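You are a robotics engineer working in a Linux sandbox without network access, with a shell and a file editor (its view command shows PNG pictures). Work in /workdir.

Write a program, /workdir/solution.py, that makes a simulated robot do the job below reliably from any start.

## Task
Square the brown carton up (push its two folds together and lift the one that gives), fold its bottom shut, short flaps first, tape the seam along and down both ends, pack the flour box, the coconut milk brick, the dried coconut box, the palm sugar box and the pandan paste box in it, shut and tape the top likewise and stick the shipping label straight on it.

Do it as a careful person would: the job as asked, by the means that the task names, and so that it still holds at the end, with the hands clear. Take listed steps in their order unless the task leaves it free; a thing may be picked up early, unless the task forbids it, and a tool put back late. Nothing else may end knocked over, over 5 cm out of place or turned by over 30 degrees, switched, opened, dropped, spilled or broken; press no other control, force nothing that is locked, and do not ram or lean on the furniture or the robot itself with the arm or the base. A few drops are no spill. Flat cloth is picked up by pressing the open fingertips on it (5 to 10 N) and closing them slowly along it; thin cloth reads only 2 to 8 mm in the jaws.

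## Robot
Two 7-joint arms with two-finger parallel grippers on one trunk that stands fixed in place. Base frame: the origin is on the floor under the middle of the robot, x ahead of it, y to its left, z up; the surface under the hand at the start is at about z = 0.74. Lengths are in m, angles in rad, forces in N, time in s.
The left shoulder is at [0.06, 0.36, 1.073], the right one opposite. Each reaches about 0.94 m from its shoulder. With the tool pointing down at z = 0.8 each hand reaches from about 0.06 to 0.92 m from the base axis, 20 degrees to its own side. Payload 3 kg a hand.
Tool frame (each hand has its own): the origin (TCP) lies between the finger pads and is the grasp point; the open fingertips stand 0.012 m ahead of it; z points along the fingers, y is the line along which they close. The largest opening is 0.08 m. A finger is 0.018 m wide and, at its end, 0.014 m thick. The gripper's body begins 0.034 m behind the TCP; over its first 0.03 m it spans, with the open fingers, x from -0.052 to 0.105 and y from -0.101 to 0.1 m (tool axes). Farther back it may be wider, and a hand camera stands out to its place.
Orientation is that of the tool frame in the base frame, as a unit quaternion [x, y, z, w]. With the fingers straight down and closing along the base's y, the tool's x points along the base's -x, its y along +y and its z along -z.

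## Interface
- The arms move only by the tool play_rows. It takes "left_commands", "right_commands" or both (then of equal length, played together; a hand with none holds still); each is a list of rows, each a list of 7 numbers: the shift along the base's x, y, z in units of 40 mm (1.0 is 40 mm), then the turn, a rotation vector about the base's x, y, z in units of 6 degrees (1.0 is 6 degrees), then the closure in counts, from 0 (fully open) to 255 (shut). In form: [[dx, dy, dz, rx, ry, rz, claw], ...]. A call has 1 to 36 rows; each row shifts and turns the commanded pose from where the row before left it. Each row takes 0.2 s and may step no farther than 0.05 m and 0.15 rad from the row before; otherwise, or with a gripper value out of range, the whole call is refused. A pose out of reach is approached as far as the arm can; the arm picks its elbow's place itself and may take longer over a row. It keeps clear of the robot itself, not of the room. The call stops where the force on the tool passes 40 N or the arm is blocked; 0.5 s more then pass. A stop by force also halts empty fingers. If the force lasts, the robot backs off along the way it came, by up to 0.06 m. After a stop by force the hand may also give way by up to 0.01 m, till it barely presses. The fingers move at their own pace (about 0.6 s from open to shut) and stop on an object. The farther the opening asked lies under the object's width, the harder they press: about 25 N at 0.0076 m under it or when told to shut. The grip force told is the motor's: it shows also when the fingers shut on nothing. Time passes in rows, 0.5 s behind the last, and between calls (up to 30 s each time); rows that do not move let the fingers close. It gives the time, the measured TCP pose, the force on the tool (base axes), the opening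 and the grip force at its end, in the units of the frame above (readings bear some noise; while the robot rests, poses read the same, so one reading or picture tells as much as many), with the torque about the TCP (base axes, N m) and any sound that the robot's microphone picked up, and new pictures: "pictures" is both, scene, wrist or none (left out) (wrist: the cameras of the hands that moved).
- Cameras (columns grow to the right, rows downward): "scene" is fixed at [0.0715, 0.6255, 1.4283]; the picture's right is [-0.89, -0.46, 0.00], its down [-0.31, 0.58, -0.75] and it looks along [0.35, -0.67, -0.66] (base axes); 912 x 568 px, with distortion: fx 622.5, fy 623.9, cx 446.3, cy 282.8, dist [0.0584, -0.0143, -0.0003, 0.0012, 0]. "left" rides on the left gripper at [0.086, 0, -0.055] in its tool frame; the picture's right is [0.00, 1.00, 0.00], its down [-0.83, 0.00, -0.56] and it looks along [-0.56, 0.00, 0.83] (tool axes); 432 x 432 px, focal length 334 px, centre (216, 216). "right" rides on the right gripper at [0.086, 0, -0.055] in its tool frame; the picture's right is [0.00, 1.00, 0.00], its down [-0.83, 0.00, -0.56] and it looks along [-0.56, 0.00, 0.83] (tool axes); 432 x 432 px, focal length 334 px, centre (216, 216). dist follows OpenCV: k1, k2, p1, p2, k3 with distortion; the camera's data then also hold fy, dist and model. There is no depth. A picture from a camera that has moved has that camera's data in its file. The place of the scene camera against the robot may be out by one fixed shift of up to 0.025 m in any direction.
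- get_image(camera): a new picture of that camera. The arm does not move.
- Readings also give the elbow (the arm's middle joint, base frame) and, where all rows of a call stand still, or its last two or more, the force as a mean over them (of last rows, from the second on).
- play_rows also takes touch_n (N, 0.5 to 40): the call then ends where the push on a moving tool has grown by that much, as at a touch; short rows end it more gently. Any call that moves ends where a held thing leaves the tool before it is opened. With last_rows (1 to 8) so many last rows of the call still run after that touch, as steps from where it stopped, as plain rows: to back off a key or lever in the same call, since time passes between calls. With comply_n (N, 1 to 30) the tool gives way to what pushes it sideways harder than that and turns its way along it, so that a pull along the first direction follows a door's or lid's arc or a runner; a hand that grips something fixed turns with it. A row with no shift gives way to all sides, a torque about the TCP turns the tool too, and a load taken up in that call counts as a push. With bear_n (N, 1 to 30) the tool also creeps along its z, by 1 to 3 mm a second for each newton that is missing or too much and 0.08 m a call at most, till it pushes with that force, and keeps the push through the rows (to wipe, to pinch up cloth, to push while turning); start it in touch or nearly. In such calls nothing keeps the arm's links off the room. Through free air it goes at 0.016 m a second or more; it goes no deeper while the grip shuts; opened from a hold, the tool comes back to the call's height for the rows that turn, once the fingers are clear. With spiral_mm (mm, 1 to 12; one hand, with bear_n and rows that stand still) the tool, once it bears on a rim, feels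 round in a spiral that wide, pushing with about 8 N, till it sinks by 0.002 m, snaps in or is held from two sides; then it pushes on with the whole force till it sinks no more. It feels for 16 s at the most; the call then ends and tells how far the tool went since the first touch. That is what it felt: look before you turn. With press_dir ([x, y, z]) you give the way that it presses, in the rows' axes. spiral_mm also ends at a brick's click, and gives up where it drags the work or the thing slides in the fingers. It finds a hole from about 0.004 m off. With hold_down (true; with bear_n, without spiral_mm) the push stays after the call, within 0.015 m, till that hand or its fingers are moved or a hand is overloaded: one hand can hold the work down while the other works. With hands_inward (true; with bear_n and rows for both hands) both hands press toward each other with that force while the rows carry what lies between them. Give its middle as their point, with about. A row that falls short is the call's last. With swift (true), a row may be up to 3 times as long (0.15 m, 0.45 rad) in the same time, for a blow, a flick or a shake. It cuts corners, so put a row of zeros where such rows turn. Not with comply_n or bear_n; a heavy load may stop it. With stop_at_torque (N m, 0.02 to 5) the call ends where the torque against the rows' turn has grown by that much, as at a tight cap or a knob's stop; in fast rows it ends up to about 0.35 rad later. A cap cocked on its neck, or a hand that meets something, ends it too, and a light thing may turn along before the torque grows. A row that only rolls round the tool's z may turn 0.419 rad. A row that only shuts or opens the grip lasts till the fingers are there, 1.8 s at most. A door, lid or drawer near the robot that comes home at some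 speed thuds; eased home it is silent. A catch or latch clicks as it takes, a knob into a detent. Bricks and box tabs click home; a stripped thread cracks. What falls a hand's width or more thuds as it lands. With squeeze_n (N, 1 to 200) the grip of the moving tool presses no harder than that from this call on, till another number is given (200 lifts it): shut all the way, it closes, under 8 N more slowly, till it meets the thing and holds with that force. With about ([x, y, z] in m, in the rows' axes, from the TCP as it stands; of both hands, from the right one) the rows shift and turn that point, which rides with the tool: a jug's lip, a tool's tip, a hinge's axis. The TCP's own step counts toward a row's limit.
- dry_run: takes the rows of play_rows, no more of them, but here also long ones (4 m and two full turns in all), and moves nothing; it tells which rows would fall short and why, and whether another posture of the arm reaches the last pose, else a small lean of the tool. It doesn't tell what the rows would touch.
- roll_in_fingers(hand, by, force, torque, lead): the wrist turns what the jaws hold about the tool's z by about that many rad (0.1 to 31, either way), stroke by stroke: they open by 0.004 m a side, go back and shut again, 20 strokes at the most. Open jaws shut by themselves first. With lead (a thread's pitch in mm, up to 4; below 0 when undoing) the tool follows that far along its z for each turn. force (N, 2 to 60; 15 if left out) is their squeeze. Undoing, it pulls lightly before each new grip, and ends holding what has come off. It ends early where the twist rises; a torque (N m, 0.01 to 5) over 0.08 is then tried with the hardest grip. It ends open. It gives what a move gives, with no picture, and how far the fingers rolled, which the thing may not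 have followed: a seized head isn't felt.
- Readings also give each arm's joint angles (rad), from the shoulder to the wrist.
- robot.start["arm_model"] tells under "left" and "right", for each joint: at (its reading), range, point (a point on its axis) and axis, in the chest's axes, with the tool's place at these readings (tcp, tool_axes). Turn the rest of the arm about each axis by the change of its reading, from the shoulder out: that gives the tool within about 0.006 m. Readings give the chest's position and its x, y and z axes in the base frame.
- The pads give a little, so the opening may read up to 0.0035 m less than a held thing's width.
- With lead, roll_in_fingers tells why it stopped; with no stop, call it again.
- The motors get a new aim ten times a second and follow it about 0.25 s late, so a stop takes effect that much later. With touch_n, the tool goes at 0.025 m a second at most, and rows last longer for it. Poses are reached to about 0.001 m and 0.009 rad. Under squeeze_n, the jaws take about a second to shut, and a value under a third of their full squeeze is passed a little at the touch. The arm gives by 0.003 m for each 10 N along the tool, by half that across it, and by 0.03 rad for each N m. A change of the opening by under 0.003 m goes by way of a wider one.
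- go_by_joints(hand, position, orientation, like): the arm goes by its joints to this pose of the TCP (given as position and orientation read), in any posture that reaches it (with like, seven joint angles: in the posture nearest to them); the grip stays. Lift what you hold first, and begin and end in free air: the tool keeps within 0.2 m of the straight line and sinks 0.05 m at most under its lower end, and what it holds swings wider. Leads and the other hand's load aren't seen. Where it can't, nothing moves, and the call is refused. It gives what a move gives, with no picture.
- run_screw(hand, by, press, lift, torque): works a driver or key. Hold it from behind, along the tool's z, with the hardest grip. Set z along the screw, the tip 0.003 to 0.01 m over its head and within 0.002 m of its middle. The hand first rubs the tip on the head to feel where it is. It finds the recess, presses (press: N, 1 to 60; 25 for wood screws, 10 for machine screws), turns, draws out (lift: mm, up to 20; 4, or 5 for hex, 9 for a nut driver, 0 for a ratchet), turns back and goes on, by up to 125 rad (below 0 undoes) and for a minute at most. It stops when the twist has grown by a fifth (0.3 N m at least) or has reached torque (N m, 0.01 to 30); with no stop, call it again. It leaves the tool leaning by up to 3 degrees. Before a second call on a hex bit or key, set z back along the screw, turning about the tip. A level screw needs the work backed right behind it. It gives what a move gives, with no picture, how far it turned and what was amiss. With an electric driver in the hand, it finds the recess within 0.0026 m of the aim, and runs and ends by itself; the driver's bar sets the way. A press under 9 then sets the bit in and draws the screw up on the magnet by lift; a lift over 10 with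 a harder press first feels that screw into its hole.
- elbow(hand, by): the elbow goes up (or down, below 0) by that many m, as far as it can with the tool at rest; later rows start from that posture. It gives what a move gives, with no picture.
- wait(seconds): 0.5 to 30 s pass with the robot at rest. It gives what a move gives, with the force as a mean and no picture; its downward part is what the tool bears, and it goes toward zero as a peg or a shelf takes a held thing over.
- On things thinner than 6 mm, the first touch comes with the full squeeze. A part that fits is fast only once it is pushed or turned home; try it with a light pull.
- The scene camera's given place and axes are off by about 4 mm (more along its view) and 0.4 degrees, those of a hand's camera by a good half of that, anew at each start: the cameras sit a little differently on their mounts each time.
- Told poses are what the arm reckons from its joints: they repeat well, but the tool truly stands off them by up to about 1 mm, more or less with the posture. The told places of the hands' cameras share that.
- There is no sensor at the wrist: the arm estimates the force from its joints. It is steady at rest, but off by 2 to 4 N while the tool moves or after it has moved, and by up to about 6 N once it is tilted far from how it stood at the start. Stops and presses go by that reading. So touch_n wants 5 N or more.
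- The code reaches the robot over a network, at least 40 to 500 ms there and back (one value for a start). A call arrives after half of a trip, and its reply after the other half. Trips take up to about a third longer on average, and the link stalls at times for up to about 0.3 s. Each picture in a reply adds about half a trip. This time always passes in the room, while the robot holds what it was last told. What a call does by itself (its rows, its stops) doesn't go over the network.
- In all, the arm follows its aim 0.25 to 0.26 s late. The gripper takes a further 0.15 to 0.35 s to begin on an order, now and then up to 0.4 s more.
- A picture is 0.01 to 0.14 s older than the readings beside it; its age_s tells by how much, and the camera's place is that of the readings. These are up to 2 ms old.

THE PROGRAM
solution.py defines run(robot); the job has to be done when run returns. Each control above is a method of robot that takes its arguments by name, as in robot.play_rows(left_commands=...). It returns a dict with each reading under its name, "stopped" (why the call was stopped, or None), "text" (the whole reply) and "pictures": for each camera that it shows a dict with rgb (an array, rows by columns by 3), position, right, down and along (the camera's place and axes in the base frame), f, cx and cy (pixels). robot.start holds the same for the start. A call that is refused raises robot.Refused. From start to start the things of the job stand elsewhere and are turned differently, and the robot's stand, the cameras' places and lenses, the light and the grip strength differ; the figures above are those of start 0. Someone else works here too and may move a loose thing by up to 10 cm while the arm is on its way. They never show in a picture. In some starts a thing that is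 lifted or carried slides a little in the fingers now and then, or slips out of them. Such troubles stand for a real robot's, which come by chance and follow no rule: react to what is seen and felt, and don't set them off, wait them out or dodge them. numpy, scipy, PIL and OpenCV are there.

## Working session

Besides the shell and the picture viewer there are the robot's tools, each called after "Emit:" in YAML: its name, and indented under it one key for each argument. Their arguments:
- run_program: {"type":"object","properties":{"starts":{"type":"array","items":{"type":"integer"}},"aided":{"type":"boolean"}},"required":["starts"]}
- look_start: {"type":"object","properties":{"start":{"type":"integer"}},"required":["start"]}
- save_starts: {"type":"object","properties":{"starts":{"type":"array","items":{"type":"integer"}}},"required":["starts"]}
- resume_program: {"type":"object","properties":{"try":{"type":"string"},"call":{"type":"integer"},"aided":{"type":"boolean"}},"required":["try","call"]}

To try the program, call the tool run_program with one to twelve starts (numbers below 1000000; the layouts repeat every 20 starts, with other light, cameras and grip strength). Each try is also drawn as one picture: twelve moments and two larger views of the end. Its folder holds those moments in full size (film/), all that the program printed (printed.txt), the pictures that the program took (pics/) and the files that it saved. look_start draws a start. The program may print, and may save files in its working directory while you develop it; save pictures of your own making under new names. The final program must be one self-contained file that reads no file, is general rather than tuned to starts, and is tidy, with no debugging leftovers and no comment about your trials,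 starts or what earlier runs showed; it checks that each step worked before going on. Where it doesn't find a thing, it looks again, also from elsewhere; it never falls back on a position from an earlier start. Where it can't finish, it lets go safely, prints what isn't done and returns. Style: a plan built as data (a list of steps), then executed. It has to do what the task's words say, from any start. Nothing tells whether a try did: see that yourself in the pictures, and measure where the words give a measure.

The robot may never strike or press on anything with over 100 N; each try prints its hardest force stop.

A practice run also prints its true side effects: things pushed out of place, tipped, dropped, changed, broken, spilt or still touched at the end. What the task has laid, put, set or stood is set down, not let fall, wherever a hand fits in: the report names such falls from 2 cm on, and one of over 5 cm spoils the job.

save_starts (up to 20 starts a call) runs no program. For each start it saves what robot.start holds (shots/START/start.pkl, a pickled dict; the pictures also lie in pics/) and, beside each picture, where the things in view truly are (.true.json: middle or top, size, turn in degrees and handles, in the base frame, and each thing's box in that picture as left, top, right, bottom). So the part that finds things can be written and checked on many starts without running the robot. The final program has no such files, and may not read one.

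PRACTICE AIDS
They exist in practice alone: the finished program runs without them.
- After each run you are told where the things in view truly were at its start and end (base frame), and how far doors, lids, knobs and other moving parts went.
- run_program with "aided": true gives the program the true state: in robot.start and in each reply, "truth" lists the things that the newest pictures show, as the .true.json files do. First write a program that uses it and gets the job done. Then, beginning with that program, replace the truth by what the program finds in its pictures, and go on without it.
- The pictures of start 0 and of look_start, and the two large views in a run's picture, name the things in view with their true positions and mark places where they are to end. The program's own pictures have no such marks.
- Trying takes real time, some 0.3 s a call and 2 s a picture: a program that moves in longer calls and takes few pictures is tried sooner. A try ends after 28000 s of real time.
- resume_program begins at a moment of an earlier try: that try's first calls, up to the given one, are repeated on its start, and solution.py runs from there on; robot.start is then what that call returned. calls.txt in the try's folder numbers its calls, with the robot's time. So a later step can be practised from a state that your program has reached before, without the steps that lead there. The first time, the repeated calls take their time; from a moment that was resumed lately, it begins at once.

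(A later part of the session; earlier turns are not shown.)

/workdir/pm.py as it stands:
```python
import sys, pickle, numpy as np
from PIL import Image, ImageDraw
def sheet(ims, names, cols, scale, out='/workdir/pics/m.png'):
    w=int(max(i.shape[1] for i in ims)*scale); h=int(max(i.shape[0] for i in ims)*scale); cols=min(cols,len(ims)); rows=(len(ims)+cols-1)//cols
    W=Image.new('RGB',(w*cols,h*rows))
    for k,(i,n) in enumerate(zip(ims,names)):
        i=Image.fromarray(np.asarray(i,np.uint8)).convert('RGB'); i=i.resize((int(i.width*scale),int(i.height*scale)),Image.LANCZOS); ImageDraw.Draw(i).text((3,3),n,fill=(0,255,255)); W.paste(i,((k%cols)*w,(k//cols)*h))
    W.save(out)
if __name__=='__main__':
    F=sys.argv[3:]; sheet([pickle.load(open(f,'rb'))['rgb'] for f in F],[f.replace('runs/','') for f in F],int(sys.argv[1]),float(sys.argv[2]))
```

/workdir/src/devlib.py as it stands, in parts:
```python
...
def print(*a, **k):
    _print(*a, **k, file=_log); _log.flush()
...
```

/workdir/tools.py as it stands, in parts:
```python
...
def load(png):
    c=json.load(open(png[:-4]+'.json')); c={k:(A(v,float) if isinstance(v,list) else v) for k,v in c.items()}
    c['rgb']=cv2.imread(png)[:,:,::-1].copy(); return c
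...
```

```bash
cd /workdir; cat src/square.py src/fold.py
```

```text
TABLE = 0.74
LENGTH, WIDTH, BOARD = 0.24, 0.17, 0.0035     # carton: hinge to hinge, and its board
FLAP = 0.086
RIM = 0.051                                   # hinges of the long flaps from the middle
SHORT_RIM = 0.047                             # hinges of the short flaps


def open_flat(b, c, u, shift):
    """Pushes the folds together, lifts the right one and swings the walls past upright."""
    v = np.cross(UP, u)
    z = u * sd(8) - UP * cd(8)
    R = tool(z, -u)
    left = c - u * (LENGTH / 2 + 0.013) + UP * 0.003 - z * TIP
    right = c + u * (LENGTH / 2 + WIDTH + 0.015) + UP * 0.005 - z * TIP
    b.path(left=[(left + UP * 0.12, R, 110)], right=[(right + UP * 0.12, R, 110)])
    b.path(left=[(left + UP * 0.01, R)], right=[(right + UP * 0.01, R)], step=0.03)
    b.path(left=[(left, R)], right=[(right, R)], step=0.004, hold=1)
    b.by('right', -u * 0.03, step=0.002, touch_n=7)
    edge = A([0.009, 0, 0.006])
    fold = b.p['right'] + R @ edge
    b.by('right', -u * 0.005, step=0.002)
    b.by('right', UP * 0.012, step=0.003)
    b.by('right', -u * 0.012, step=0.002, hold=2)
    heel = A([-0.009, 0, 0.012])
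    foot = left + R @ heel

    def pusher(a, s):
        lean = np.interp(a, [10, 60, 120], [-8, -5, 0])
        Ra = tool(-u * sd(lean) - UP * cd(lean), -u)
        return fold + u * (s - 0.003 + WIDTH * (cd(a) - cd(2))) + UP * WIDTH * (sd(a) - sd(2)) - Ra @ edge, Ra

    def stop(a, s):
        lean = np.interp(a, [10, 50], [8, 20])
        Ra = tool(u * sd(lean) - UP * cd(lean), -u)
        back = max(0, 0.020 - 0.066 * cd(a) / sd(a))
        return foot + UP * 0.018 * (sd(lean) - sd(8)) + u * (s - back) - Ra @ heel, Ra

    swing = [(a, np.interp(a, [30, 90], [0, shift])) for a in range(13, 107, 3)]
    b.path(right=[pusher(*w) for w in swing], left=[stop(*w) for w in swing])
    b.wait(20)
    swing = range(103, 38, -3)
    b.path(right=[pusher(a, shift) for a in swing], left=[stop(max(a, 60), shift) for a in swing])
    b.by('right', u * 0.03 + UP * 0.05)
    return lambda a: stop(max(a, 60), shift)


def overfold(b, c, u, a0, stop):
    """Takes the raised fold between the fingers and sets the creases well past square."""
    v = np.cross(UP, u)
    gap = 0.034

    def vee(a, out=0., lift=0.):
        mid = u * cd(a / 2) + UP * sd(a / 2)
        corner = c + u * (LENGTH / 2 + WIDTH * cd(a)) + UP * (BOARD + WIDTH * sd(a)) + mid * BOARD / sd(a / 2)
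        return corner - mid * (gap / 2 * cd(a / 2) / sd(a / 2) - TIP - out) + UP * lift, tool(-mid, -v)

    def swing(start, end, lift, with_stop):
        angles = list(np.linspace(start, end, int(abs(end - start) / 3) + 1)[1:])
        while angles:
            why = b.path(right=[vee(a, 0, lift(a)) for a in angles], left=[stop(a) for a in angles] if with_stop else None)
            if not why:
                break
            if 'left the tool' not in why:
                raise Trouble('the carton jammed while it was squared')
            near = int(np.argmin([np.linalg.norm(vee(a)[0] - b.pos('right')) for a in angles]))
            angles = angles[near + 1:]

    b.go('right', *vee(a0, 0.07), claw(gap))
    b.go('right', *vee(a0, 0.002), step=0.01)
    swing(a0, 112, lambda a: np.interp(a, [100, 112], [0.002, 0]), True); show(b, 112)
    b.by('left', -u * 0.02 + UP * 0.03, step=0.01)
    b.by('left', -u * 0.10 + UP * 0.15)
    swing(112, 133, lambda a: 0, False); show(b, 133)
    b.wait(30)
    swing(133, 82, lambda a: np.interp(a, [85, 105], [0.012, 0]), False)
    b.go('right', *vee(82, 0.06, 0.012))


def quarter_turn(b, c, u, sense, lowest, c_end, u_end, grip_at=A([0., 0., 0.])):
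    """Clamps the short walls between the hands and rolls the carton by a right angle about its length."""
    reach = LENGTH / 2 + BOARD + 0.0143
    out = np.cross(UP, u)

    def hands(centre, axis, roll, gap):
        spin = turn(axis, sense * (roll - 45))
        at = centre + turn(axis, sense * roll) @ turn(UP, bearing(axis) - bearing(u)) @ grip_at
        return {h: (at + s * axis * (reach + gap), spin @ tool(-s * axis - UP, s * axis - UP))
                for h, s in (('left', -1), ('right', 1))}

    def move(states, **kw):
        poses = [hands(*s) for s in states]
        return b.path(**{h: [(*q[h], claw(0.06)) for q in poses] for h in HANDS}, **kw)

    high = TABLE + 0.185 if sense else c[2] + 0.015
    move([(c + UP * 0.12, u, 0, 0.03), (c, u, 0, 0.02)]); show(b, 'around')
    move([(c, u, 0, -0.003)], step=0.004, hold=3); show(b, 'clamp')
    top, top_end = A([*c[:2], high]), A([*c_end[:2], high])
    move([(top, u, 0, -0.003)], step=0.02)
    yaw = wrap(bearing(u_end) - bearing(u))
    move([(top + (top_end - top) * k, turn(UP, yaw * k) @ u, 90 * k, -0.003) for k in np.linspace(0, 1, 19)[1:]], hold=3); show(b, 'turned')
    end = A([*c_end[:2], TABLE + lowest + 0.001])
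    move([(end + UP * 0.01, u_end, 90, -0.003)], step=0.02)
    move([(end, u_end, 90, -0.003)], step=0.003, hold=3); show(b, 'down')
    move([(end, u_end, 90, 0.004)], step=0.002)
    move([(end, u_end, 90, 0.04), (end + UP * 0.1, u_end, 90, 0.06)], step=0.02)


def tuck_short_flaps(b, rim, u, beyond):
    """Both hands fold the short flaps in from the ends, that many degrees past level. rim: middle of the opening."""
    hinge = rim - UP * (RIM - SHORT_RIM)

    def move(states, **kw):
        paths = {h: [] for h in HANDS}
        for inward, height, slope in states:
            for h, s in (('left', -1), ('right', 1)):
                R = tool(-s * u * cd(slope) - UP * sd(slope), -UP)
                tip = hinge + s * u * (LENGTH / 2 - inward) + UP * height
                paths[h].append((tip - R @ A([0.009, 0, TIP]), R, claw(0.03)))
        return b.path(**paths, **kw)

    move([(-0.07, 0.13, 35), (-0.04, 0.07, 25), (-0.02, 0.05, 25)])
    move([(0.012, 0.046, 25), (0.028, 0.032, 25), (0.028, BOARD, 25)], step=0.006)
    move([(0.028 * cd(a) + BOARD * sd(a), BOARD * cd(a) - 0.028 * sd(a), max(25, a + 3)) for a in (beyond / 2, beyond)], step=0.003); show(b, 'tucked'); true_carton(b)
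    b.wait(15)
    move([(0.025, 0.01, 30), (0.0, 0.06, 25)], step=0.01)
    move([(-0.06, 0.14, 40)]); true_carton(b)


def long_flap_poses(rim, u, side):
    """Poses in which shut fingers push a long flap (side -1 near, +1 far) to the given angles."""
    w = np.cross(UP, u) * side
    ahead = turn(UP, -50) @ -w
    R = tool(ahead * sd(40) - UP * cd(40), -ahead)
    corners = [R @ A([x, y, TIP]) for x in (-0.008, 0.008) for y in (-0.014, 0.014)]

    def pose(angle, clear=0.):
        radius = np.interp(angle, [20, 70, 90], [0.072, 0.042, 0.034])
        up, out = UP * cd(angle) - w * sd(angle), w * cd(angle) + UP * sd(angle)
        point = rim + w * WIDTH / 2 + u * side * 0.04 + up * radius + out * (BOARD + clear)
        return point - R @ A([0, 0, TIP]) + out * (R[:, 2] @ out * TIP - min(q @ out for q in corners)), R, 255
    return pose


def close_long_flaps(b, rim, u):
    w = np.cross(UP, u)
    R = tool(-UP, -w)
    hold = rim - w * 0.05 + UP * (TIP - 0.004)
    far, near = long_flap_poses(rim, u, 1), long_flap_poses(rim, u, -1)
    b.path(left=[(hold + w * 0.015 + UP * 0.14, R, 0)], right=[(far(0, 0.04)[0] + UP * 0.06 + u * 0.12, turn(UP, 60) @ DOWN, 255)]); joints(b, 'left')
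    b.go('left', hold + w * 0.015 + UP * 0.045, step=0.02)
    b.path(left=[(hold + w * 0.012 + UP * 0.028, None), (hold + w * 0.003 + UP * 0.015, None), (hold, None)], step=0.008, hold=1); show(b, 'straddle'); true_carton(b)
    b.path(right=[(None, far(0)[1]), far(0, 0.04), far(0, 0.015)]); show(b, 'far'); joints(b, 'right')
    b.path(right=[far(a) for a in range(0, 91, 10)] + [far(90, -0.002)], step=0.008, hold=1); show(b, 90); true_carton(b)
    b.path(left=[(hold + w * 0.008 + UP * 0.02, None), (hold + w * 0.008 + UP * 0.12, None)], step=0.02); true_carton(b)
    b.path(left=[(near(0, 0.04)[0] + UP * 0.07, *near(0)[1:]), near(0, 0.015)]); show(b, 'near'); joints(b, 'left')
    b.path(left=[near(a) for a in range(0, 91, 10)] + [near(90, -0.002)], step=0.008, hold=1); show(b, 90); true_carton(b)
    b.wait(20)
    b.path(left=[near(a) for a in (75, 60, 45, 35)] + [(near(35, 0.03)[0] + UP * 0.06 - u * 0.1, None)],
           right=[far(a) for a in (75, 60, 45, 35)] + [(far(35, 0.03)[0] + UP * 0.06 + u * 0.1, None)], step=0.015)
    true_carton(b)
```

```bash
cd /workdir; cat src/tape.py src/pack.py exp/l1.py
```

```text
ROLLER = A([0.235, -0.034, 0.])               # in the gun's frame: x to its head, z up as it lies
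ROLLER_RADIUS = 0.012
TAIL = 0.06                                   # how far the tape runs down each end
GUN_GRIP = A([0.032, 0, 0.002])
GUN_WAY = A([0.58, -0.5, 1.2]), tool(heading(17) - UP, [0, -1, 0])


def gun_axes(tilt, travel):
    """The gun with its head down, leading the handle by tilt degrees."""
    x, y = travel * sd(tilt) - UP * cd(tilt), -travel * cd(tilt) - UP * sd(tilt)
    return np.column_stack([x, y, np.cross(x, y)])


def gun_grasp(pitch):
    return tool([sd(pitch), 0, -cd(pitch)], [-1, 0, 0])


def heard(b):
    l = [l for l in b.last['text'].split('\n') if 'hear' in l]
    if l: note('     ', l)


def tape_seam(b, top, t, grip, Rg):
    w = np.cross(t, UP)
    end = LENGTH / 2 + BOARD + ROLLER_RADIUS
    ride = ROLLER_RADIUS - 0.002

    def pose(s, h, tilt):
        G = gun_axes(tilt, t)
        return top + t * s + UP * h + G @ (grip - ROLLER), G @ Rg

    b.go('right', *GUN_WAY)
    b.go('right', *pose(-end - 0.05, 0.05, 20)); joints(b, 'right')
    b.go('left', top + t * 0.06 + UP * 0.12, tool(-UP, t), 0, squeeze_n=200, pictures='both')
    b.go('left', top + t * 0.06 + UP * (TIP + 0.004), step=0.008)
    b.by('left', -UP * 0.008, step=0.002, hold=3, pictures='both'); show(b, 'hold'); true_carton(b, False)
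    b.go('right', *pose(-end - 0.01, -TAIL, 20), hold=2); show(b, 'wall')
    b.go('right', *pose(-end + 0.010, -TAIL, 20), step=0.003, hold=3); show(b, 'press')
    b.go('right', *pose(-end + 0.010, -0.01, 20), step=0.004, hold=1); show(b, 'up'); heard(b)
    b.path(right=[pose(-end + ROLLER_RADIUS - 0.002 * cd(a), ride * sd(a), 20) for a in (0, 20, 45, 70, 90)], step=0.003, hold=2); show(b, 'corner'); heard(b)
    b.go('right', *pose(-0.04, ride, 20), step=0.005, hold=1); show(b, 'top'); heard(b); true_carton(b)
    b.by('left', UP * 0.1, step=0.01)
    RL = tool(-w * sd(25) - UP * cd(25), w + t * 0.5)
    b.go('left', top + w * 0.16 + t * 0.1 + UP * 0.12, RL, 255); joints(b, 'left')
    b.path(right=[pose(0.0, ride, 5), pose(0.06, ride, -15), pose(0.11, ride, -35)], step=0.008, spin=0.04, hold=1); show(b, 'end'); heard(b)
    at = top + w * 0.055 - t * 0.02 - RL[:, 2] * TIP
    b.path(left=[(at + UP * 0.04, None), (at + UP * 0.006, None)], step=0.02)
    b.go('left', at - UP * 0.001, step=0.002, hold=2); show(b, 'hold')
    b.path(right=[pose(*q) for q in ((end - 0.012, ride, -45), (end, ride, -56), (end + 0.008, 0.006, -60), (end + 0.008, -0.008, -60),
                                     (end, -0.012, -60), (end - 0.006, -0.014, -60))], step=0.004, spin=0.04, hold=1); show(b, 'round'); heard(b)
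    b.go('right', *pose(end - 0.006, -TAIL, -60), step=0.004, hold=1); show(b, 'down'); heard(b); joints(b, 'right')
    for tilt in (-44, -39, -34):
        b.go('right', *pose(end - 0.006, -TAIL, tilt), spin=0.04, hold=2); show(b, tilt); heard(b)
        if 'snap' in b.last['text']:
            break
    b.go('right', *pose(end + 0.04, -TAIL, tilt), step=0.008); heard(b)
    b.path(left=[(at + UP * 0.1 + w * 0.1, None), (A([0.6, 0.25, 1.1]), DOWN, 0)])
    b.by('right', UP * 0.15)
    b.go('right', *GUN_WAY)


BOXES = {'flour box': (0.12, 0.055, 0.04), 'coconut milk brick': (0.08, 0.05, 0.036), 'dried coconut box': (0.10, 0.055, 0.038),
         'palm sugar box': (0.07, 0.052, 0.034), 'pandan paste box': (0.085, 0.034, 0.034)}
GRIP_DEPTH = 0.004                            # TCP under the top of a box
OFF_CENTRE = 0.029                            # TCP from the carton's middle, so that the hand's camera fits in


def stow(b, h, c, u, size, side, floor):
    """Lowers the held box into the open carton; side: 0 for the middle, or the end that it is pushed to."""
    far = np.cross(UP, u)
    level = tool(-UP, -far)
    line = A([*c[:2], 0.]) + far * OFF_CENTRE
    brim = c[2] + RIM + FLAP

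    def toward(end, height):
        """The pose that gets farthest to that end; the forearm must stay above the flaps."""
        tilt = {1: 13, 0: 0, -1: 7}[end]
        reach = LENGTH / 2 - 0.002 - 0.101 * cd(tilt) + 0.037 * sd(tilt)
        return line + u * end * reach + UP * height, tool(u * end * sd(tilt) - UP * cd(tilt), -far)

    block_first = tool(-UP * cd(8) - far * sd(8), -far)
    b.go(h, line + UP * (brim + 0.06) - far * 0.012, block_first)
    b.path(**{h: [(line + UP * (brim - 0.052) - far * 0.016, block_first), (line + UP * (brim - 0.060) - far * 0.007, block_first),
                  (line + UP * (brim - 0.085) - far * 0.007, block_first), (line + UP * (brim - 0.10), level),
                  toward(side, floor + size[2] + 0.012)]}, step=0.012, hold=1); show(b, 'in', [h])
    b.by(h, -UP * 0.022, step=0.002, touch_n=5); show(b, 'set', [h])
    b.grip(h, claw(size[1] + (0.014 if side else 0.006)))
    over = floor + size[2] + TIP + 0.012
    if side:
        low = floor + size[2] - 0.002
        b.path(**{h: [(b.p[h] - b.R[h][:, 2] * 0.026 + UP * 0.003, None), (line + UP * over, level)]}, step=0.01); true_carton(b); note(T(b, NAME[0]))
        b.grip(h, 255)
        b.path(**{h: [toward(-side, over), toward(-side, low), (line + UP * low - u * side * 0.017, level)]}, step=0.008); show(b, 'beside', [h])
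        b.path(**{h: [(None, None, claw(w)) for w in (0.015, 0.03, 0.045, 0.06, 0.07, 0.08, 0.08, 0.08)] + [(line + UP * low - u * side * 0.005, None)]}, step=0.004, hold=2); show(b, 'pushed', [h])
        b.grip(h, claw(0.06))
    b.path(**{h: [(line + UP * over, None), (line + UP * (brim + 0.06), None)]}, step=0.02)
    true_carton(b); note(T(b, NAME[0]))
NAME = ['']
def run(robot):
    LIMIT[:] = [60, 500]
    b = Arms(robot)
    k = int(round(b.pos('left')[0] * 1e4 + b.pos('right')[1] * 1e4 + b.pos('right')[2] * 1e4)) % 4
    m = re.findall(r'start(\d+)', os.getcwd()); note(os.getcwd(), m, k)
    if m: k = int(m[-1]) // 20 % 4
    th, rise, sq = [(40, 0, 200), (40, 45, 200), (55, 20, 200), (40, 70, 10)][k]; note('variant', k, th, rise, sq)
    L = T(b, 'shipping label'); c = A(L['centre']); d = heading(L['yaw'] + 90); side = np.cross(UP, d); note(L)
    hand = lambda th, d: tool(d * cd(th) - UP * sd(th), np.cross(UP, d))
    R = hand(th, d); tip = c - d * (0.057 - 0.018); at = tip - R[:, 2] * TIP
    look = lambda e, t: view_pose(e, t, np.cross(UP, A(t) - A(e)))
    b.path(left=[(A([0.42, 0.3, 1.0]), None)], right=[(A([0.42, -0.2, 1.0]), None)])
    b.path(left=[(at - d * 0.06 + UP * 0.12, R, claw(0.034))], right=[(*look([0.58, -0.03, 0.90], c - d * 0.08 + UP * 0.01), 0)], roughly=True); joints(b, 'left')
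    b.path(left=[(at - d * 0.03, None)], step=0.02); b.go('left', at, step=0.005, hold=1); show(b, 'at')
    def pic(tag):
        b.picture('right'); keep(b, tag, ['right']); note(tag, b.sounds, T(b, 'shipping label')); b.sounds = ''
    pic('l0')
    b.grip('left', 255, squeeze_n=sq); show(b, 'shut', ['left']); pic('l1')
    for i in range(3):
        try: b.by('left', (-d * cd(rise) + UP * sd(rise)) * 0.04, step=0.004, hold=1)
        except Trouble as e: note(e)
        show(b, 'pull', ['left']); pic(f'l{i+2}')
    b.go('left', A([*b.p['left'][:2], 0.95])); b.picture('left'); keep(b, 'l5', ['left'])
    b.go('right', A([0.42, -0.3, 1.05]))
    d = heading(-10); q = A([0.41, 0.0, 0.753]); side = np.cross(UP, d); R = hand(75, d); tip = q - d * 0.04
    b.path(left=[(tip + UP * 0.14 - R[:, 2] * TIP, R)], right=[look(A([0.42, -0.33, 0.90]), q + UP * 0.04)], roughly=True, hold=3); pic('l6')
    for i, (s, h) in enumerate(((-0.0, 0.07), (0.0, 0.035), (0, 0.008))):
        b.go('left', tip + d * s + UP * h - R[:, 2] * TIP, step=0.006, hold=1); show(b, 'lay', ['left']); pic(f'l{7+i}')
    b.grip('left', claw(0.02)); pic('m0')
    b.by('left', UP * 0.06 - d * 0.03, step=0.005); pic('m1')
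```

```bash
cd /workdir; ls -lt exp | head -30 | awk '{print $8,$9}' | tr '\n' ' '; for f in b2 c6 d2 e3 t9 t10 p1 p2; do echo "=== $f"; cat exp/$f.py; done
```

```text
  08:38 l1.py 08:32 v1.py 00:34 t10.py 00:28 p2.py 00:10 p1.py 23:58 t9.py 23:47 t8.py 22:18 t7.py 22:15 t6.py 22:11 t5.py 22:08 t4.py 22:05 d2.py 22:02 t1.py 21:59 g5.py 21:55 g4.py 21:49 t3.py 21:47 t2.py 21:28 d1.py 21:19 c6.py 21:13 c5.py 21:07 c4.py 21:03 c3.py 21:00 c2.py 20:57 c1.py 20:48 b2.py 20:44 b1.py 20:37 g3.py 20:34 g2.py 20:31 g1.py === b2
def run(robot):
    b = Bot(robot)
    c = A([0.434,-0.137,0.74]); u = A([0,-1.,0]); v = np.cross(UP, u); S = 0
    P = lambda s, z, w=0: c + u*s + UP*z + v*w
    W = 0.034
    def vee(a, out=0, lift=0):
        bis = u*cd(a/2) + UP*sd(a/2)
        k = P(S + 0.12 + 0.17*cd(a), 0.0035 + 0.17*sd(a)) + bis*0.0035/sd(a/2)
        R = frame(-bis, np.cross(v, bis))
        if R[:, 0] @ v > 0: R = R @ rz(180)
        return k - bis*(W/2*cd(a/2)/sd(a/2) - 0.012 - out) + UP*lift, R
    for T in (0.5, 10, 20, 30, 60, 60):
        for k in range(int(T//30)): robot.wait(seconds=30)
        if T % 30: robot.wait(seconds=T % 30)
        b.path(right=[vee(a, 0, np.interp(a, [85, 105], [0.012, 0])) for a in np.linspace(133, 70, 20)[1:]] + [vee(70, 0.04)], hold=3, pics='scene'); print(T); b.carton()
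        a0 = b.T('brown carton right wall')['now']; c[:2] = b.T('brown carton')['centre'][:2]
        b.path(right=[vee(a0, 0.04), vee(a0, 0.003)], step=0.01)
        b.path(right=[vee(a, 0, 0) for a in np.linspace(a0, 133, 16)], hold=1, pics='scene'); b.show(133); b.carton()
        c[:2] = b.T('brown carton')['centre'][:2]
=== c6
def run(robot):
    b = Arms(robot)
    c, R = true_carton(b); u = unit(R[:, 0] * [1, 1, 0])
    close_long_flaps(b, c + UP * RIM, u)
=== d2
def run(robot):
    b = Arms(robot)
    b.path(left=[(A([0.45, 0.55, 1.1]), DOWN)], right=[(A([0.47, -0.48, 0.95]), DOWN)])
    e = 0.1355
    for pitch in (25, 38):
      for b0 in (20,):
        note('pitch', pitch, 'b0', b0, 'yaw 90,105,120,135,150')
        Rg = tool([sd(pitch), 0, -cd(pitch)], [-1, 0, 0]); pg = A([0.035, 0, 0.002])
        for cx in (.41, .48, .56):
            for cy in (-.15, -.03):
                o = ''
                for z in (.93, .845):
                    for yaw in (90, 105, 120, 135, 150):
                        t = heading(yaw); top = A([cx, cy, z]); b1 = -52
                        st = [(-e-.05, .05, b0), (-e, -.055, b0), (-e, 0, b0), (-.12, .012, b0*.7), (-.06, .012, b0*.3), (0, .012, 0), (.06, .012, b1*.4), (.12, .012, b1*.8), (e, 0, b1), (e, -.055, b1)]
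                        P = [(A([0.5, -0.5, 1.13]), Rg), (A([0.58, -0.5, 1.2]), tool(heading(yaw / 2 - 45) * sd(45) - UP * cd(45), [0, -1, 0]))]
                        for s, hh, be in st:
                            G = gun_axes(be, t); P.append((top + t * s + UP * hh - G @ ROLLER + G @ pg, G @ Rg))
                        tx = dry(b, right=P)['text']
                        m = re.search(r'\(row (\d+): (joint [\d, ]+|\w+ \w+ \w+)', tx)
                        o += f" {'ok' if not m else 'r' + m[1] + ':' + m[2].replace('joint ', 'j').replace(', ', '').strip()[:8]:>9}"
                    o += ' |'
                note(cx, cy, o)
=== e3
def run(robot):
    b = Bot(robot)
    def look(h, eye, tgt, right=(0,1,0)):
        p, R = cam_pose(eye, tgt, right)
        r = b.go(h, p, R, pics='wrist'); b.show('look')
    P0 = A([0.45,-0.2,0.98])
    b.go('right', P0, DOWN)
    look('left', [0.43,0.10,1.03], P0+[-0.02,0,0.06], (-1,0,0)); b.pic('left')
    look('left', [0.43,0.02,1.03], P0+[-0.02,0,0.04], (-1,0,0))
    b.go('right', P0, rz(90)@DOWN); b.show('r'); b.pic('left')
    b.go('right', P0+[0,-0.06,0], rz(90)@DOWN); b.show('r'); b.pic('left')
    b.go('right', P0, DOWN, 255)
    look('left', [0.44,-0.07,0.99], P0+[-0.0,0,0.0], (-1,0,0))
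    b.go('right', P0, rz(90)@DOWN, 200); b.show('r'); b.pic('left')
    b.go('right', P0+[0,-0.15,0], rz(90)@DOWN, 200); b.show('r'); b.pic('left')
=== t9
def run(robot):
    b = Arms(robot)
    c = A([0.544, -0.124, 0.876]); u = heading(-54); t = -u; w = np.cross(UP, u)
    top = c + UP * (RIM + BOARD)
    hp = A([0.562, -0.511, 0.769]); G = turn(UP, 12.3); pg = A([0.030, 0, 0.002]); Rg = tool([sd(45), 0, -cd(45)], [-1, 0, 0])
    b.go('right', hp + G @ pg + UP * 0.3, G @ Rg); joints(b, 'right')
    b.go('right', hp + G @ pg + UP * 0.03, step=0.03, pictures='both')
    note(T(b, 'red tape gun'))
    b.by('right', -UP * 0.04, step=0.003, touch_n=7); show(b, 'down')
    b.grip('right', claw(0.05)); b.go('right', b.p['right'] - b.R['right'][:, 2] * 0.03 + UP * 0.05, step=0.02); b.by('right', UP * 0.2, pictures='both')
    note(T(b, 'red tape gun'))
    b.go('right', *view_pose(top - t * 0.26 + UP * 0.15, top - t * 0.11, -w), 0, pictures='wrist'); joints(b, 'right')
    b.path(left=[(A([0.5, 0.1, 1.12]), turn(UP, 70) @ DOWN)], right=[(A([0.6, -0.35, 1.12]), turn(UP, -50) @ DOWN)])
    c, R = true_carton(b); u = unit(R[:, 0] * [1, 1, 0])
    quarter_turn(b, c, u, 0, 0.136, A([0.53, -0.15, 0]), heading(-90))
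    c, R = true_carton(b); u = unit(R[:, 0] * [1, 1, 0])
    quarter_turn(b, c, u, -1, 0.0885, A([0.53, -0.15, 0]), heading(-90))
    c, R = true_carton(b); u = unit(R[:, 0] * [1, 1, 0])
    quarter_turn(b, c, u, -1, 0.0545, A([0.53, -0.15, 0]), heading(-90))
    c, R = true_carton(b)
=== t10
def run(robot):
    b = Arms(robot)
    c, R = true_carton(b); u = -unit(R[:, 0] * [1, 1, 0]) * np.sign(R[1, 0])
    b.path(left=[(b.p['left'] + UP * 0.05, None)], right=[(b.p['right'] + UP * 0.05, None)], squeeze_n=200)
    quarter_turn(b, c, u, 0, 0.0535, A([0.54, -0.125, 0]), heading(-55), UP * 0.025)
    c, R = true_carton(b); u = -unit(R[:, 0] * [1, 1, 0]) * np.sign(R[1, 0]); t = -u
    top = c + UP * (RIM + BOARD)
    hp = A([0.566, -0.521, 0.769]); G = turn(UP, 14); pg = GUN_GRIP
    b.path(right=[(b.p['right'] + UP * 0.2, None), (A([0.6, -0.45, 1.1]), turn(UP, 70) @ DOWN, 0), (hp + G @ pg + UP * 0.1, G @ gun_grasp(38))], left=[(top + t * 0.2 + UP * 0.2, None, 0)], pictures='both')
    note(T(b, 'red tape gun'))
    b.go('right', hp + G @ pg, step=0.02); b.grip('right', 255, squeeze_n=200); show(b, 'gun')
    if b.by('right', UP * 0.36, step=0.03): return
    tape_seam(b, top, t, A([0.030, 0, 0.002]), gun_grasp(45))
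    b.go('right', hp + G @ pg + UP * 0.3, G @ gun_grasp(45))
    b.go('right', hp + G @ pg + UP * 0.03, G @ gun_grasp(42), step=0.03)
    b.by('right', -UP * 0.04, step=0.003, touch_n=7); show(b, 'down')
    b.grip('right', claw(0.05)); b.go('right', b.p['right'] - b.R['right'][:, 2] * 0.03 + UP * 0.05, step=0.02); b.by('right', UP * 0.2, pictures='both')
    note(T(b, 'red tape gun')); true_carton(b, False)
    b.go('left', *view_pose(A([0.74, 0.15, 1.05]), A([0.79, 0.185, 0.815])), pictures='both'); note(T(b, 'shipping label'))
    b.go('left', *view_pose(A([0.62, 0.07, 0.92]), A([0.76, 0.165, 0.80]), heading(121)), pictures='wrist')
=== p1
def run(robot):
    b = Arms(robot)
    c, R = true_carton(b); u = -unit(R[:, 0] * [1, 1, 0]) * np.sign(R[1, 0])
    b.path(left=[(b.p['left'] + UP * 0.15, None), (A([0.5, 0.2, 1.05]), DOWN, 0)], right=[(b.p['right'] + UP * 0.15, None), (A([0.55, -0.45, 1.05]), DOWN, 0)])
    P = {'flour box': (0.575, 0.117, 46, 'left', -1, 0.747, 0.012), 'coconut milk brick': (0.492, 0.274, -14, 'left', 1, 0.747, 0), 'dried coconut box': (0.75, 0.028, -112, 'left', 0, 0.7435, 0),
         'palm sugar box': (0.741, -0.165, 2, 'right', 1, 0.782, 0), 'pandan paste box': (0.663, 0.21, -151, 'left', 0, 0.7815, 0)}
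    for name, (x, y, yaw, h, side, floor, off) in P.items():
        size = BOXES[name]; NAME[0] = name
        R = turn(UP, wrap(yaw, 180)) @ DOWN
        if 'sugar' in name: R = turn(UP, 2) @ DOWN
        at = A([x, y, TABLE + size[2] - GRIP_DEPTH]) - R[:, 0] * off
        b.go(h, A([*at[:2], 1.0]), R, 0)
        b.go(h, at + UP * 0.1, pictures='both'); note(name, T(b, name))
        b.go(h, at, step=0.02); b.grip(h, 255); show(b, 'grip', [h])
        if b.go(h, A([*at[:2], 1.0]), step=0.03): break
        stow(b, h, c, u, size, side, floor)
        b.go(h, *view_pose(c + UP * 0.33 - A([0.03, 0, 0]), c), pictures='wrist')
        b.go(h, A([0.55, 0.2 if h == 'left' else -0.45, 1.05]), DOWN)
=== p2
def run(robot):
    b = Arms(robot)
    c, R = true_carton(b); u = -unit(R[:, 0] * [1, 1, 0]) * np.sign(R[1, 0])
    b.path(left=[(b.p['left'] + UP * 0.15, None), (A([0.5, 0.2, 1.05]), DOWN, 0)], right=[(b.p['right'] + UP * 0.15, None), (A([0.55, -0.45, 1.05]), DOWN, 0)])
    P = {'flour box': (0.575, 0.117, 46, 'left', -1, 0.747, 0.012), 'coconut milk brick': (0.492, 0.274, -14, 'left', 1, 0.747, 0), 'dried coconut box': (0.75, 0.028, -112, 'left', 0, 0.7435, 0),
         'palm sugar box': (0.741, -0.165, 2, 'right', 1, 0.783, 0), 'pandan paste box': (0.663, 0.21, -151, 'left', 0, 0.7815, 0)}
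    for name, (x, y, yaw, h, side, floor, off) in P.items():
        size = BOXES[name]; NAME[0] = name
        R = turn(UP, wrap(yaw, 180)) @ DOWN
        at = A([x, y, TABLE + size[2] - GRIP_DEPTH]) - R[:, 0] * off
        b.go(h, A([*at[:2], 1.0]), R, 0)
        b.go(h, at + UP * 0.1, pictures='wrist')
        b.go(h, at, step=0.02); b.grip(h, 255, squeeze_n=8); show(b, 'grip', [h]); note(b.last[h + '_finger_force'])
        if b.go(h, A([*at[:2], 1.0]), step=0.03): break
        stow(b, h, c, u, size, side, floor)
        b.go(h, A([0.55, 0.2 if h == 'left' else -0.45, 1.05]), DOWN)
    c, R = true_carton(b); u = -unit(R[:, 0] * [1, 1, 0]) * np.sign(R[1, 0])
    tuck_short_flaps(b, c + UP * RIM, u, 18)
    close_long_flaps(b, c + UP * RIM, u)
```

View /workdir/start0/pics/000_scene.png

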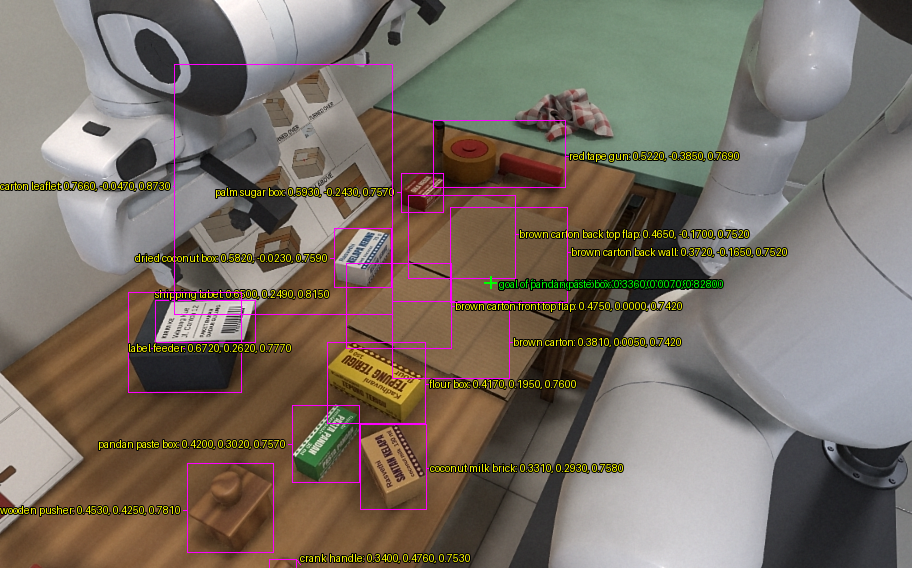

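```bash
cd /workdir; cat tools.py | head -30; cat reach.py; cat vt.py; ls shots/0 shots/0/pics; for f in exp/*.py; do grep -l "open_flat\|overfold" $f; done
```

```text
import json, numpy as np, cv2
from scipy.spatial.transform import Rotation as Rot
A=np.array
def load(png):
    c=json.load(open(png[:-4]+'.json')); c={k:(A(v,float) if isinstance(v,list) else v) for k,v in c.items()}
    c['rgb']=cv2.imread(png)[:,:,::-1].copy(); return c
def proj(c,P):
    d=A(P,float)-c['position']; x=d@c['right']; y=d@c['down']; z=d@c['along']
    z=np.where(z>1e-3,z,np.nan); x=x/z; y=y/z
    if 'dist' in c:
        k1,k2,p1,p2,k3=c['dist']; r2=x*x+y*y; s=1+k1*r2+k2*r2*r2+k3*r2**3
        x,y=x*s+2*p1*x*y+p2*(r2+2*x*x), y*s+p1*(r2+2*y*y)+2*p2*x*y
    return np.stack([c['cx']+c['f']*x, c['cy']+c.get('fy',c['f'])*y],-1)
def ray(c,uv):
    u=(uv[0]-c['cx'])/c['f']; v=(uv[1]-c['cy'])/c.get('fy',c['f'])
    if 'dist' in c:
        u,v=cv2.undistortPoints(A([[[u,v]]]),np.eye(3),c['dist'])[0,0]
    d=c['along']+u*c['right']+v*c['down']; return d/np.linalg.norm(d)
def onz(c,uv,z):
    d=ray(c,uv); return c['position']+d*(z-c['position'][2])/d[2]
def tri(obs):
    M=np.zeros((3,3)); b=np.zeros(3)
    for c,uv in obs:
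        d=ray(c,uv); Q=np.eye(3)-np.outer(d,d); M+=Q; b+=Q@c['position']
    return np.linalg.solve(M,b)
def rect(c,o,ex,ey,xr,yr,res=0.0005,grid=0.01,gain=1.3):
    xs=np.arange(xr[0],xr[1],res); ys=np.arange(yr[1],yr[0],-res)
    P=A(o)+xs[None,:,None]*A(ex)+ys[:,None,None]*A(ey)
    uv=np.nan_to_num(proj(c,P)-0.5,nan=-10).astype(np.float32)
    im=cv2.remap(c['rgb'],uv[...,0],uv[...,1],cv2.INTER_CUBIC); im=np.clip(im.astype(float)*gain,0,255).astype(np.uint8)
from bk import *
exec(open('/workdir/src/consts.py').read())
XS=[.36,.40,.44,.48,.52,.56,.60]; YS=[.0,-.05,-.10,-.15,-.20]
C=A([(x,y,0) for y in YS for x in XS])
def run(h,poses):
    """poses relative to the spot; batch over spots"""
    q=np.tile(M[h]['at'],(len(C),1)); p0,R0=[a[0] for a in fkb(h,q)[:2]]; p0=p0-C; S=np.full(len(C),9.)
    for p,R in poses:
        rv=Rot.from_matrix(R@R0.T).as_rotvec(); n=max(1,int(np.linalg.norm(rv)/.25),int(np.linalg.norm(p-p0,axis=-1).max()/.06))
        for t in np.arange(1,n+1)/n: q,e,mg=ikb(h,C+p0+(p-p0)*t,Rot.from_rotvec(rv*t).as_matrix()@R0,q,it=7)
        q,e,mg=ikb(h,C+p,R,q,it=10); S=np.minimum(S,np.where(e>.003,-e*10,mg)); p0,R0=p,R
    return S
def table(name,**P):
    S=[run(h,P[h]).reshape(len(YS),-1) for h in P]; print(name,list(P))
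    for i,y in enumerate(YS): print(f'  y {y:5.2f} '+'  | '.join(' '.join(f'{v:5.2f}' if v>=0 else '    -' for v in s[i]) for s in S))
def ready(yaw,z=1.12,d=.135):
    u=heading(yaw); return {h:[(s*u*d+UP*z,tool(-UP,s*u))] for h,s in (('left',-1),('right',1))}
def clamp(yaw,g,spins,z):
    u=heading(yaw); r=ready(yaw)
    return {h:r[h]+[(s*u*.138+UP*zz,turn(u,sp)@tool(-s*u*cd(g)-UP*sd(g),-UP)) for sp,zz in zip(spins,z)] for h,s in (('left',-1),('right',1))}
if __name__=='__main__':
    table('ready',**ready(-90)); table('ready55',**ready(-55))
    for g in (50,40,30): table(f'clamp start45 g{g}',**clamp(-90,g,[45,45],[.86,.96]))
    table('clamp start55 g50',**clamp(-90,50,[55,55],[.86,.96]))
    table('clamp end35 g50',**clamp(-90,50,[-35,-35],[.93,.81]))
    table('clamp end45 g30',**clamp(-90,30,[-45,-45],[.93,.86]))
    table('carry g50',**clamp(-90,50,[0,0],[.93,.81]))
    table('carry55 g50',**clamp(-55,50,[0,0],[.93,.81]))
    table('carry55 g50 away',**clamp(-55,50,[-20,-20],[.93,.81]))
    u=heading(-90); r=ready(-90)
    for rim in (.927,.844):
        table(f'tuck {rim}',**{h:r[h]+[(s*u*(.131-i)+UP*(rim+z+.01),tool(-s*u*cd(g)-UP*sd(g),-UP)) for i,z,g in ((-.07,.13,35),(.028,0,25))] for h,s in (('left',-1),('right',1))})
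import pickle,glob,time,sys,os
src=''.join(open(f'/workdir/src/{n}.py').read() for n in ('core','consts','vision'))
exec(src)
import pm
def pk(f): return pickle.load(open(f,'rb'))
def draw(pic,items,scale=1):
    v=View(pic); im=cv2.resize(np.ascontiguousarray(pic['rgb']),None,fx=scale,fy=scale,interpolation=cv2.INTER_CUBIC)
    for shape,place,col in items:
        R=turn(UP,place[3]); s=shape.in_sight((v.eye-place[:3])@R)
        for u in (v.project(A(shape.points)[s]@R.T+place[:3])+0.5)*scale-0.5:
            if np.abs(u).max()<5000: cv2.circle(im,(int(round(u[0])),int(round(u[1]))),0 if scale<1.5 else 1,col,-1)
    return im
def edgeim(v):
    e=v.edges; h=(np.degrees(np.arctan2(e[...,1],e[...,0]))%360/2).astype(np.uint8); m=np.clip(np.hypot(e[...,0],e[...,1])*300,0,255).astype(np.uint8)
    return cv2.cvtColor(np.dstack([h,np.full_like(h,200),m]),cv2.COLOR_HSV2RGB)
shots/0:
pics
start.pkl

shots/0/pics:
000_left.json
000_left.png
000_left.true.json
000_right.json
000_right.png
000_right.true.json
000_scene.json
000_scene.png
000_scene.true.json
exp/c1.py
```

```bash
cd /workdir; python3 - <<E
import json,glob
for s in range(20):
    T={}
    for f in glob.glob(f'shots/{s}/**/*.true.json',recursive=True):
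        d=json.load(open(f))
        d=d if isinstance(d,list) else d.get('things',d)
        for t in d: T[t['name']]=t
    o=f'{s:2d} '
    for n,k in (('brown carton','C'),('flour box','fl'),('coconut milk brick','mi'),('dried coconut box','co'),('palm sugar box','su'),('pandan paste box','pa'),('red tape gun','G'),('shipping label','L'),('carton leaflet','lf')):
        t=T.get(n)
        if t: 
            c=t.get('centre') or t.get('middle') or t.get('top')
            o+=f"{k} {c[0]*1000:.0f},{c[1]*1000:.0f},{t.get('yaw',0):.0f} "
        else: o+=k+' - '
    print(o)
E
```

```text
 0 C 381,5,-93 fl 417,195,-4 mi 331,293,-34 co 582,-23,-81 su 593,-243,-92 pa 420,302,89 G 522,-385,-2 L 650,249,-60 lf 766,-47,-90 
 1 C 393,-28,-77 fl 439,188,25 mi 408,327,-126 co 617,-24,-64 su 624,-247,1 pa 576,156,167 G 457,-384,11 L 620,295,-74 lf - 
 2 C 464,-42,-83 fl 399,133,-7 mi 408,230,-1 co 673,16,-109 su 685,-123,75 pa 525,168,-59 G - L 659,205,-119 lf - 
 3 C 433,-50,-90 fl 314,239,-96 mi 622,135,12 co 621,-5,-92 su 613,-292,107 pa 458,262,-138 G 462,-476,10 L 553,240,-90 lf 782,-135,-90 
 4 C 518,-103,-90 fl 556,106,20 mi 492,274,-14 co 750,28,-112 su 741,-165,2 pa 663,210,-151 G - L 790,185,-59 lf 932,-185,-90 
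 5 C 533,0,-90 fl 493,220,167 mi 470,333,-83 co 721,45,-92 su 729,-176,72 pa 602,150,-180 G - L 653,290,-90 lf - 
 6 C - fl 414,133,173 mi 299,288,44 co 621,-5,-92 su 621,-245,-87 pa 406,226,31 G 462,-476,10 L 553,240,-90 lf 782,-135,-90 
 7 C - fl 463,167,174 mi 472,273,147 co 663,-8,-99 su 662,-243,-94 pa 644,97,-15 G - L 619,264,-105 lf 827,-112,-89 
 8 C 583,-100,-90 fl 577,158,115 mi 461,242,30 co 771,-55,-92 su 771,-295,-87 pa 711,87,-15 G - L 703,190,-90 lf - 
 9 C 456,-53,-80 fl 497,225,-72 mi 385,150,106 co 651,30,95 su 682,-292,-72 pa 609,131,-15 G - L 610,242,-85 lf 832,-135,-90 
10 C 382,-46,-79 fl 351,126,179 mi 302,239,-61 co 591,19,-94 su 633,-125,-95 pa 496,250,-80 G - L 580,180,-100 lf - 
11 C - fl 471,83,179 mi 412,171,-177 co 667,-128,86 su 673,-342,-172 pa 545,182,-120 G - L 694,182,-116 lf - 
12 C 403,55,-80 fl 529,267,115 mi 356,318,-100 co 612,59,-108 su 642,-208,137 pa 433,357,-94 G - L 669,308,-120 lf - 
13 C - fl 435,137,-23 mi 435,283,-148 co 732,83,-84 su 717,-248,24 pa 538,247,-115 G - L 634,242,-94 lf - 
14 C 464,-6,-79 fl 453,178,2 mi 459,330,8 co 688,101,-10 su 681,-7,-171 pa 561,221,-71 G - L 646,308,-84 lf - 
15 C 422,1,-88 fl 410,194,-149 mi 400,323,-96 co 610,89,-82 su 668,-136,-88 pa 599,252,89 G - L 688,222,-88 lf 822,-96,-91 
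16 C - fl 407,86,8 mi 363,185,46 co 614,-23,-104 su 621,-345,18 pa - G - L 688,117,-51 lf 777,-179,-90 
17 C 393,-54,-89 fl 337,182,-13 mi 341,321,39 co 596,-58,99 su 581,-235,-80 pa 465,214,-90 G - L 567,262,-63 lf 774,-145,-89 
18 C 531,-100,-88 fl 605,110,-105 mi 468,105,115 co 778,-45,-89 su 747,-160,-101 pa 518,242,15 G - L 742,184,-97 lf - 
19 C 428,-69,-78 fl 382,120,167 mi 344,301,-98 co 618,44,98 su 639,-223,92 pa 470,244,116 G 494,-420,9 L 575,264,-104 lf 779,-113,-90 
```

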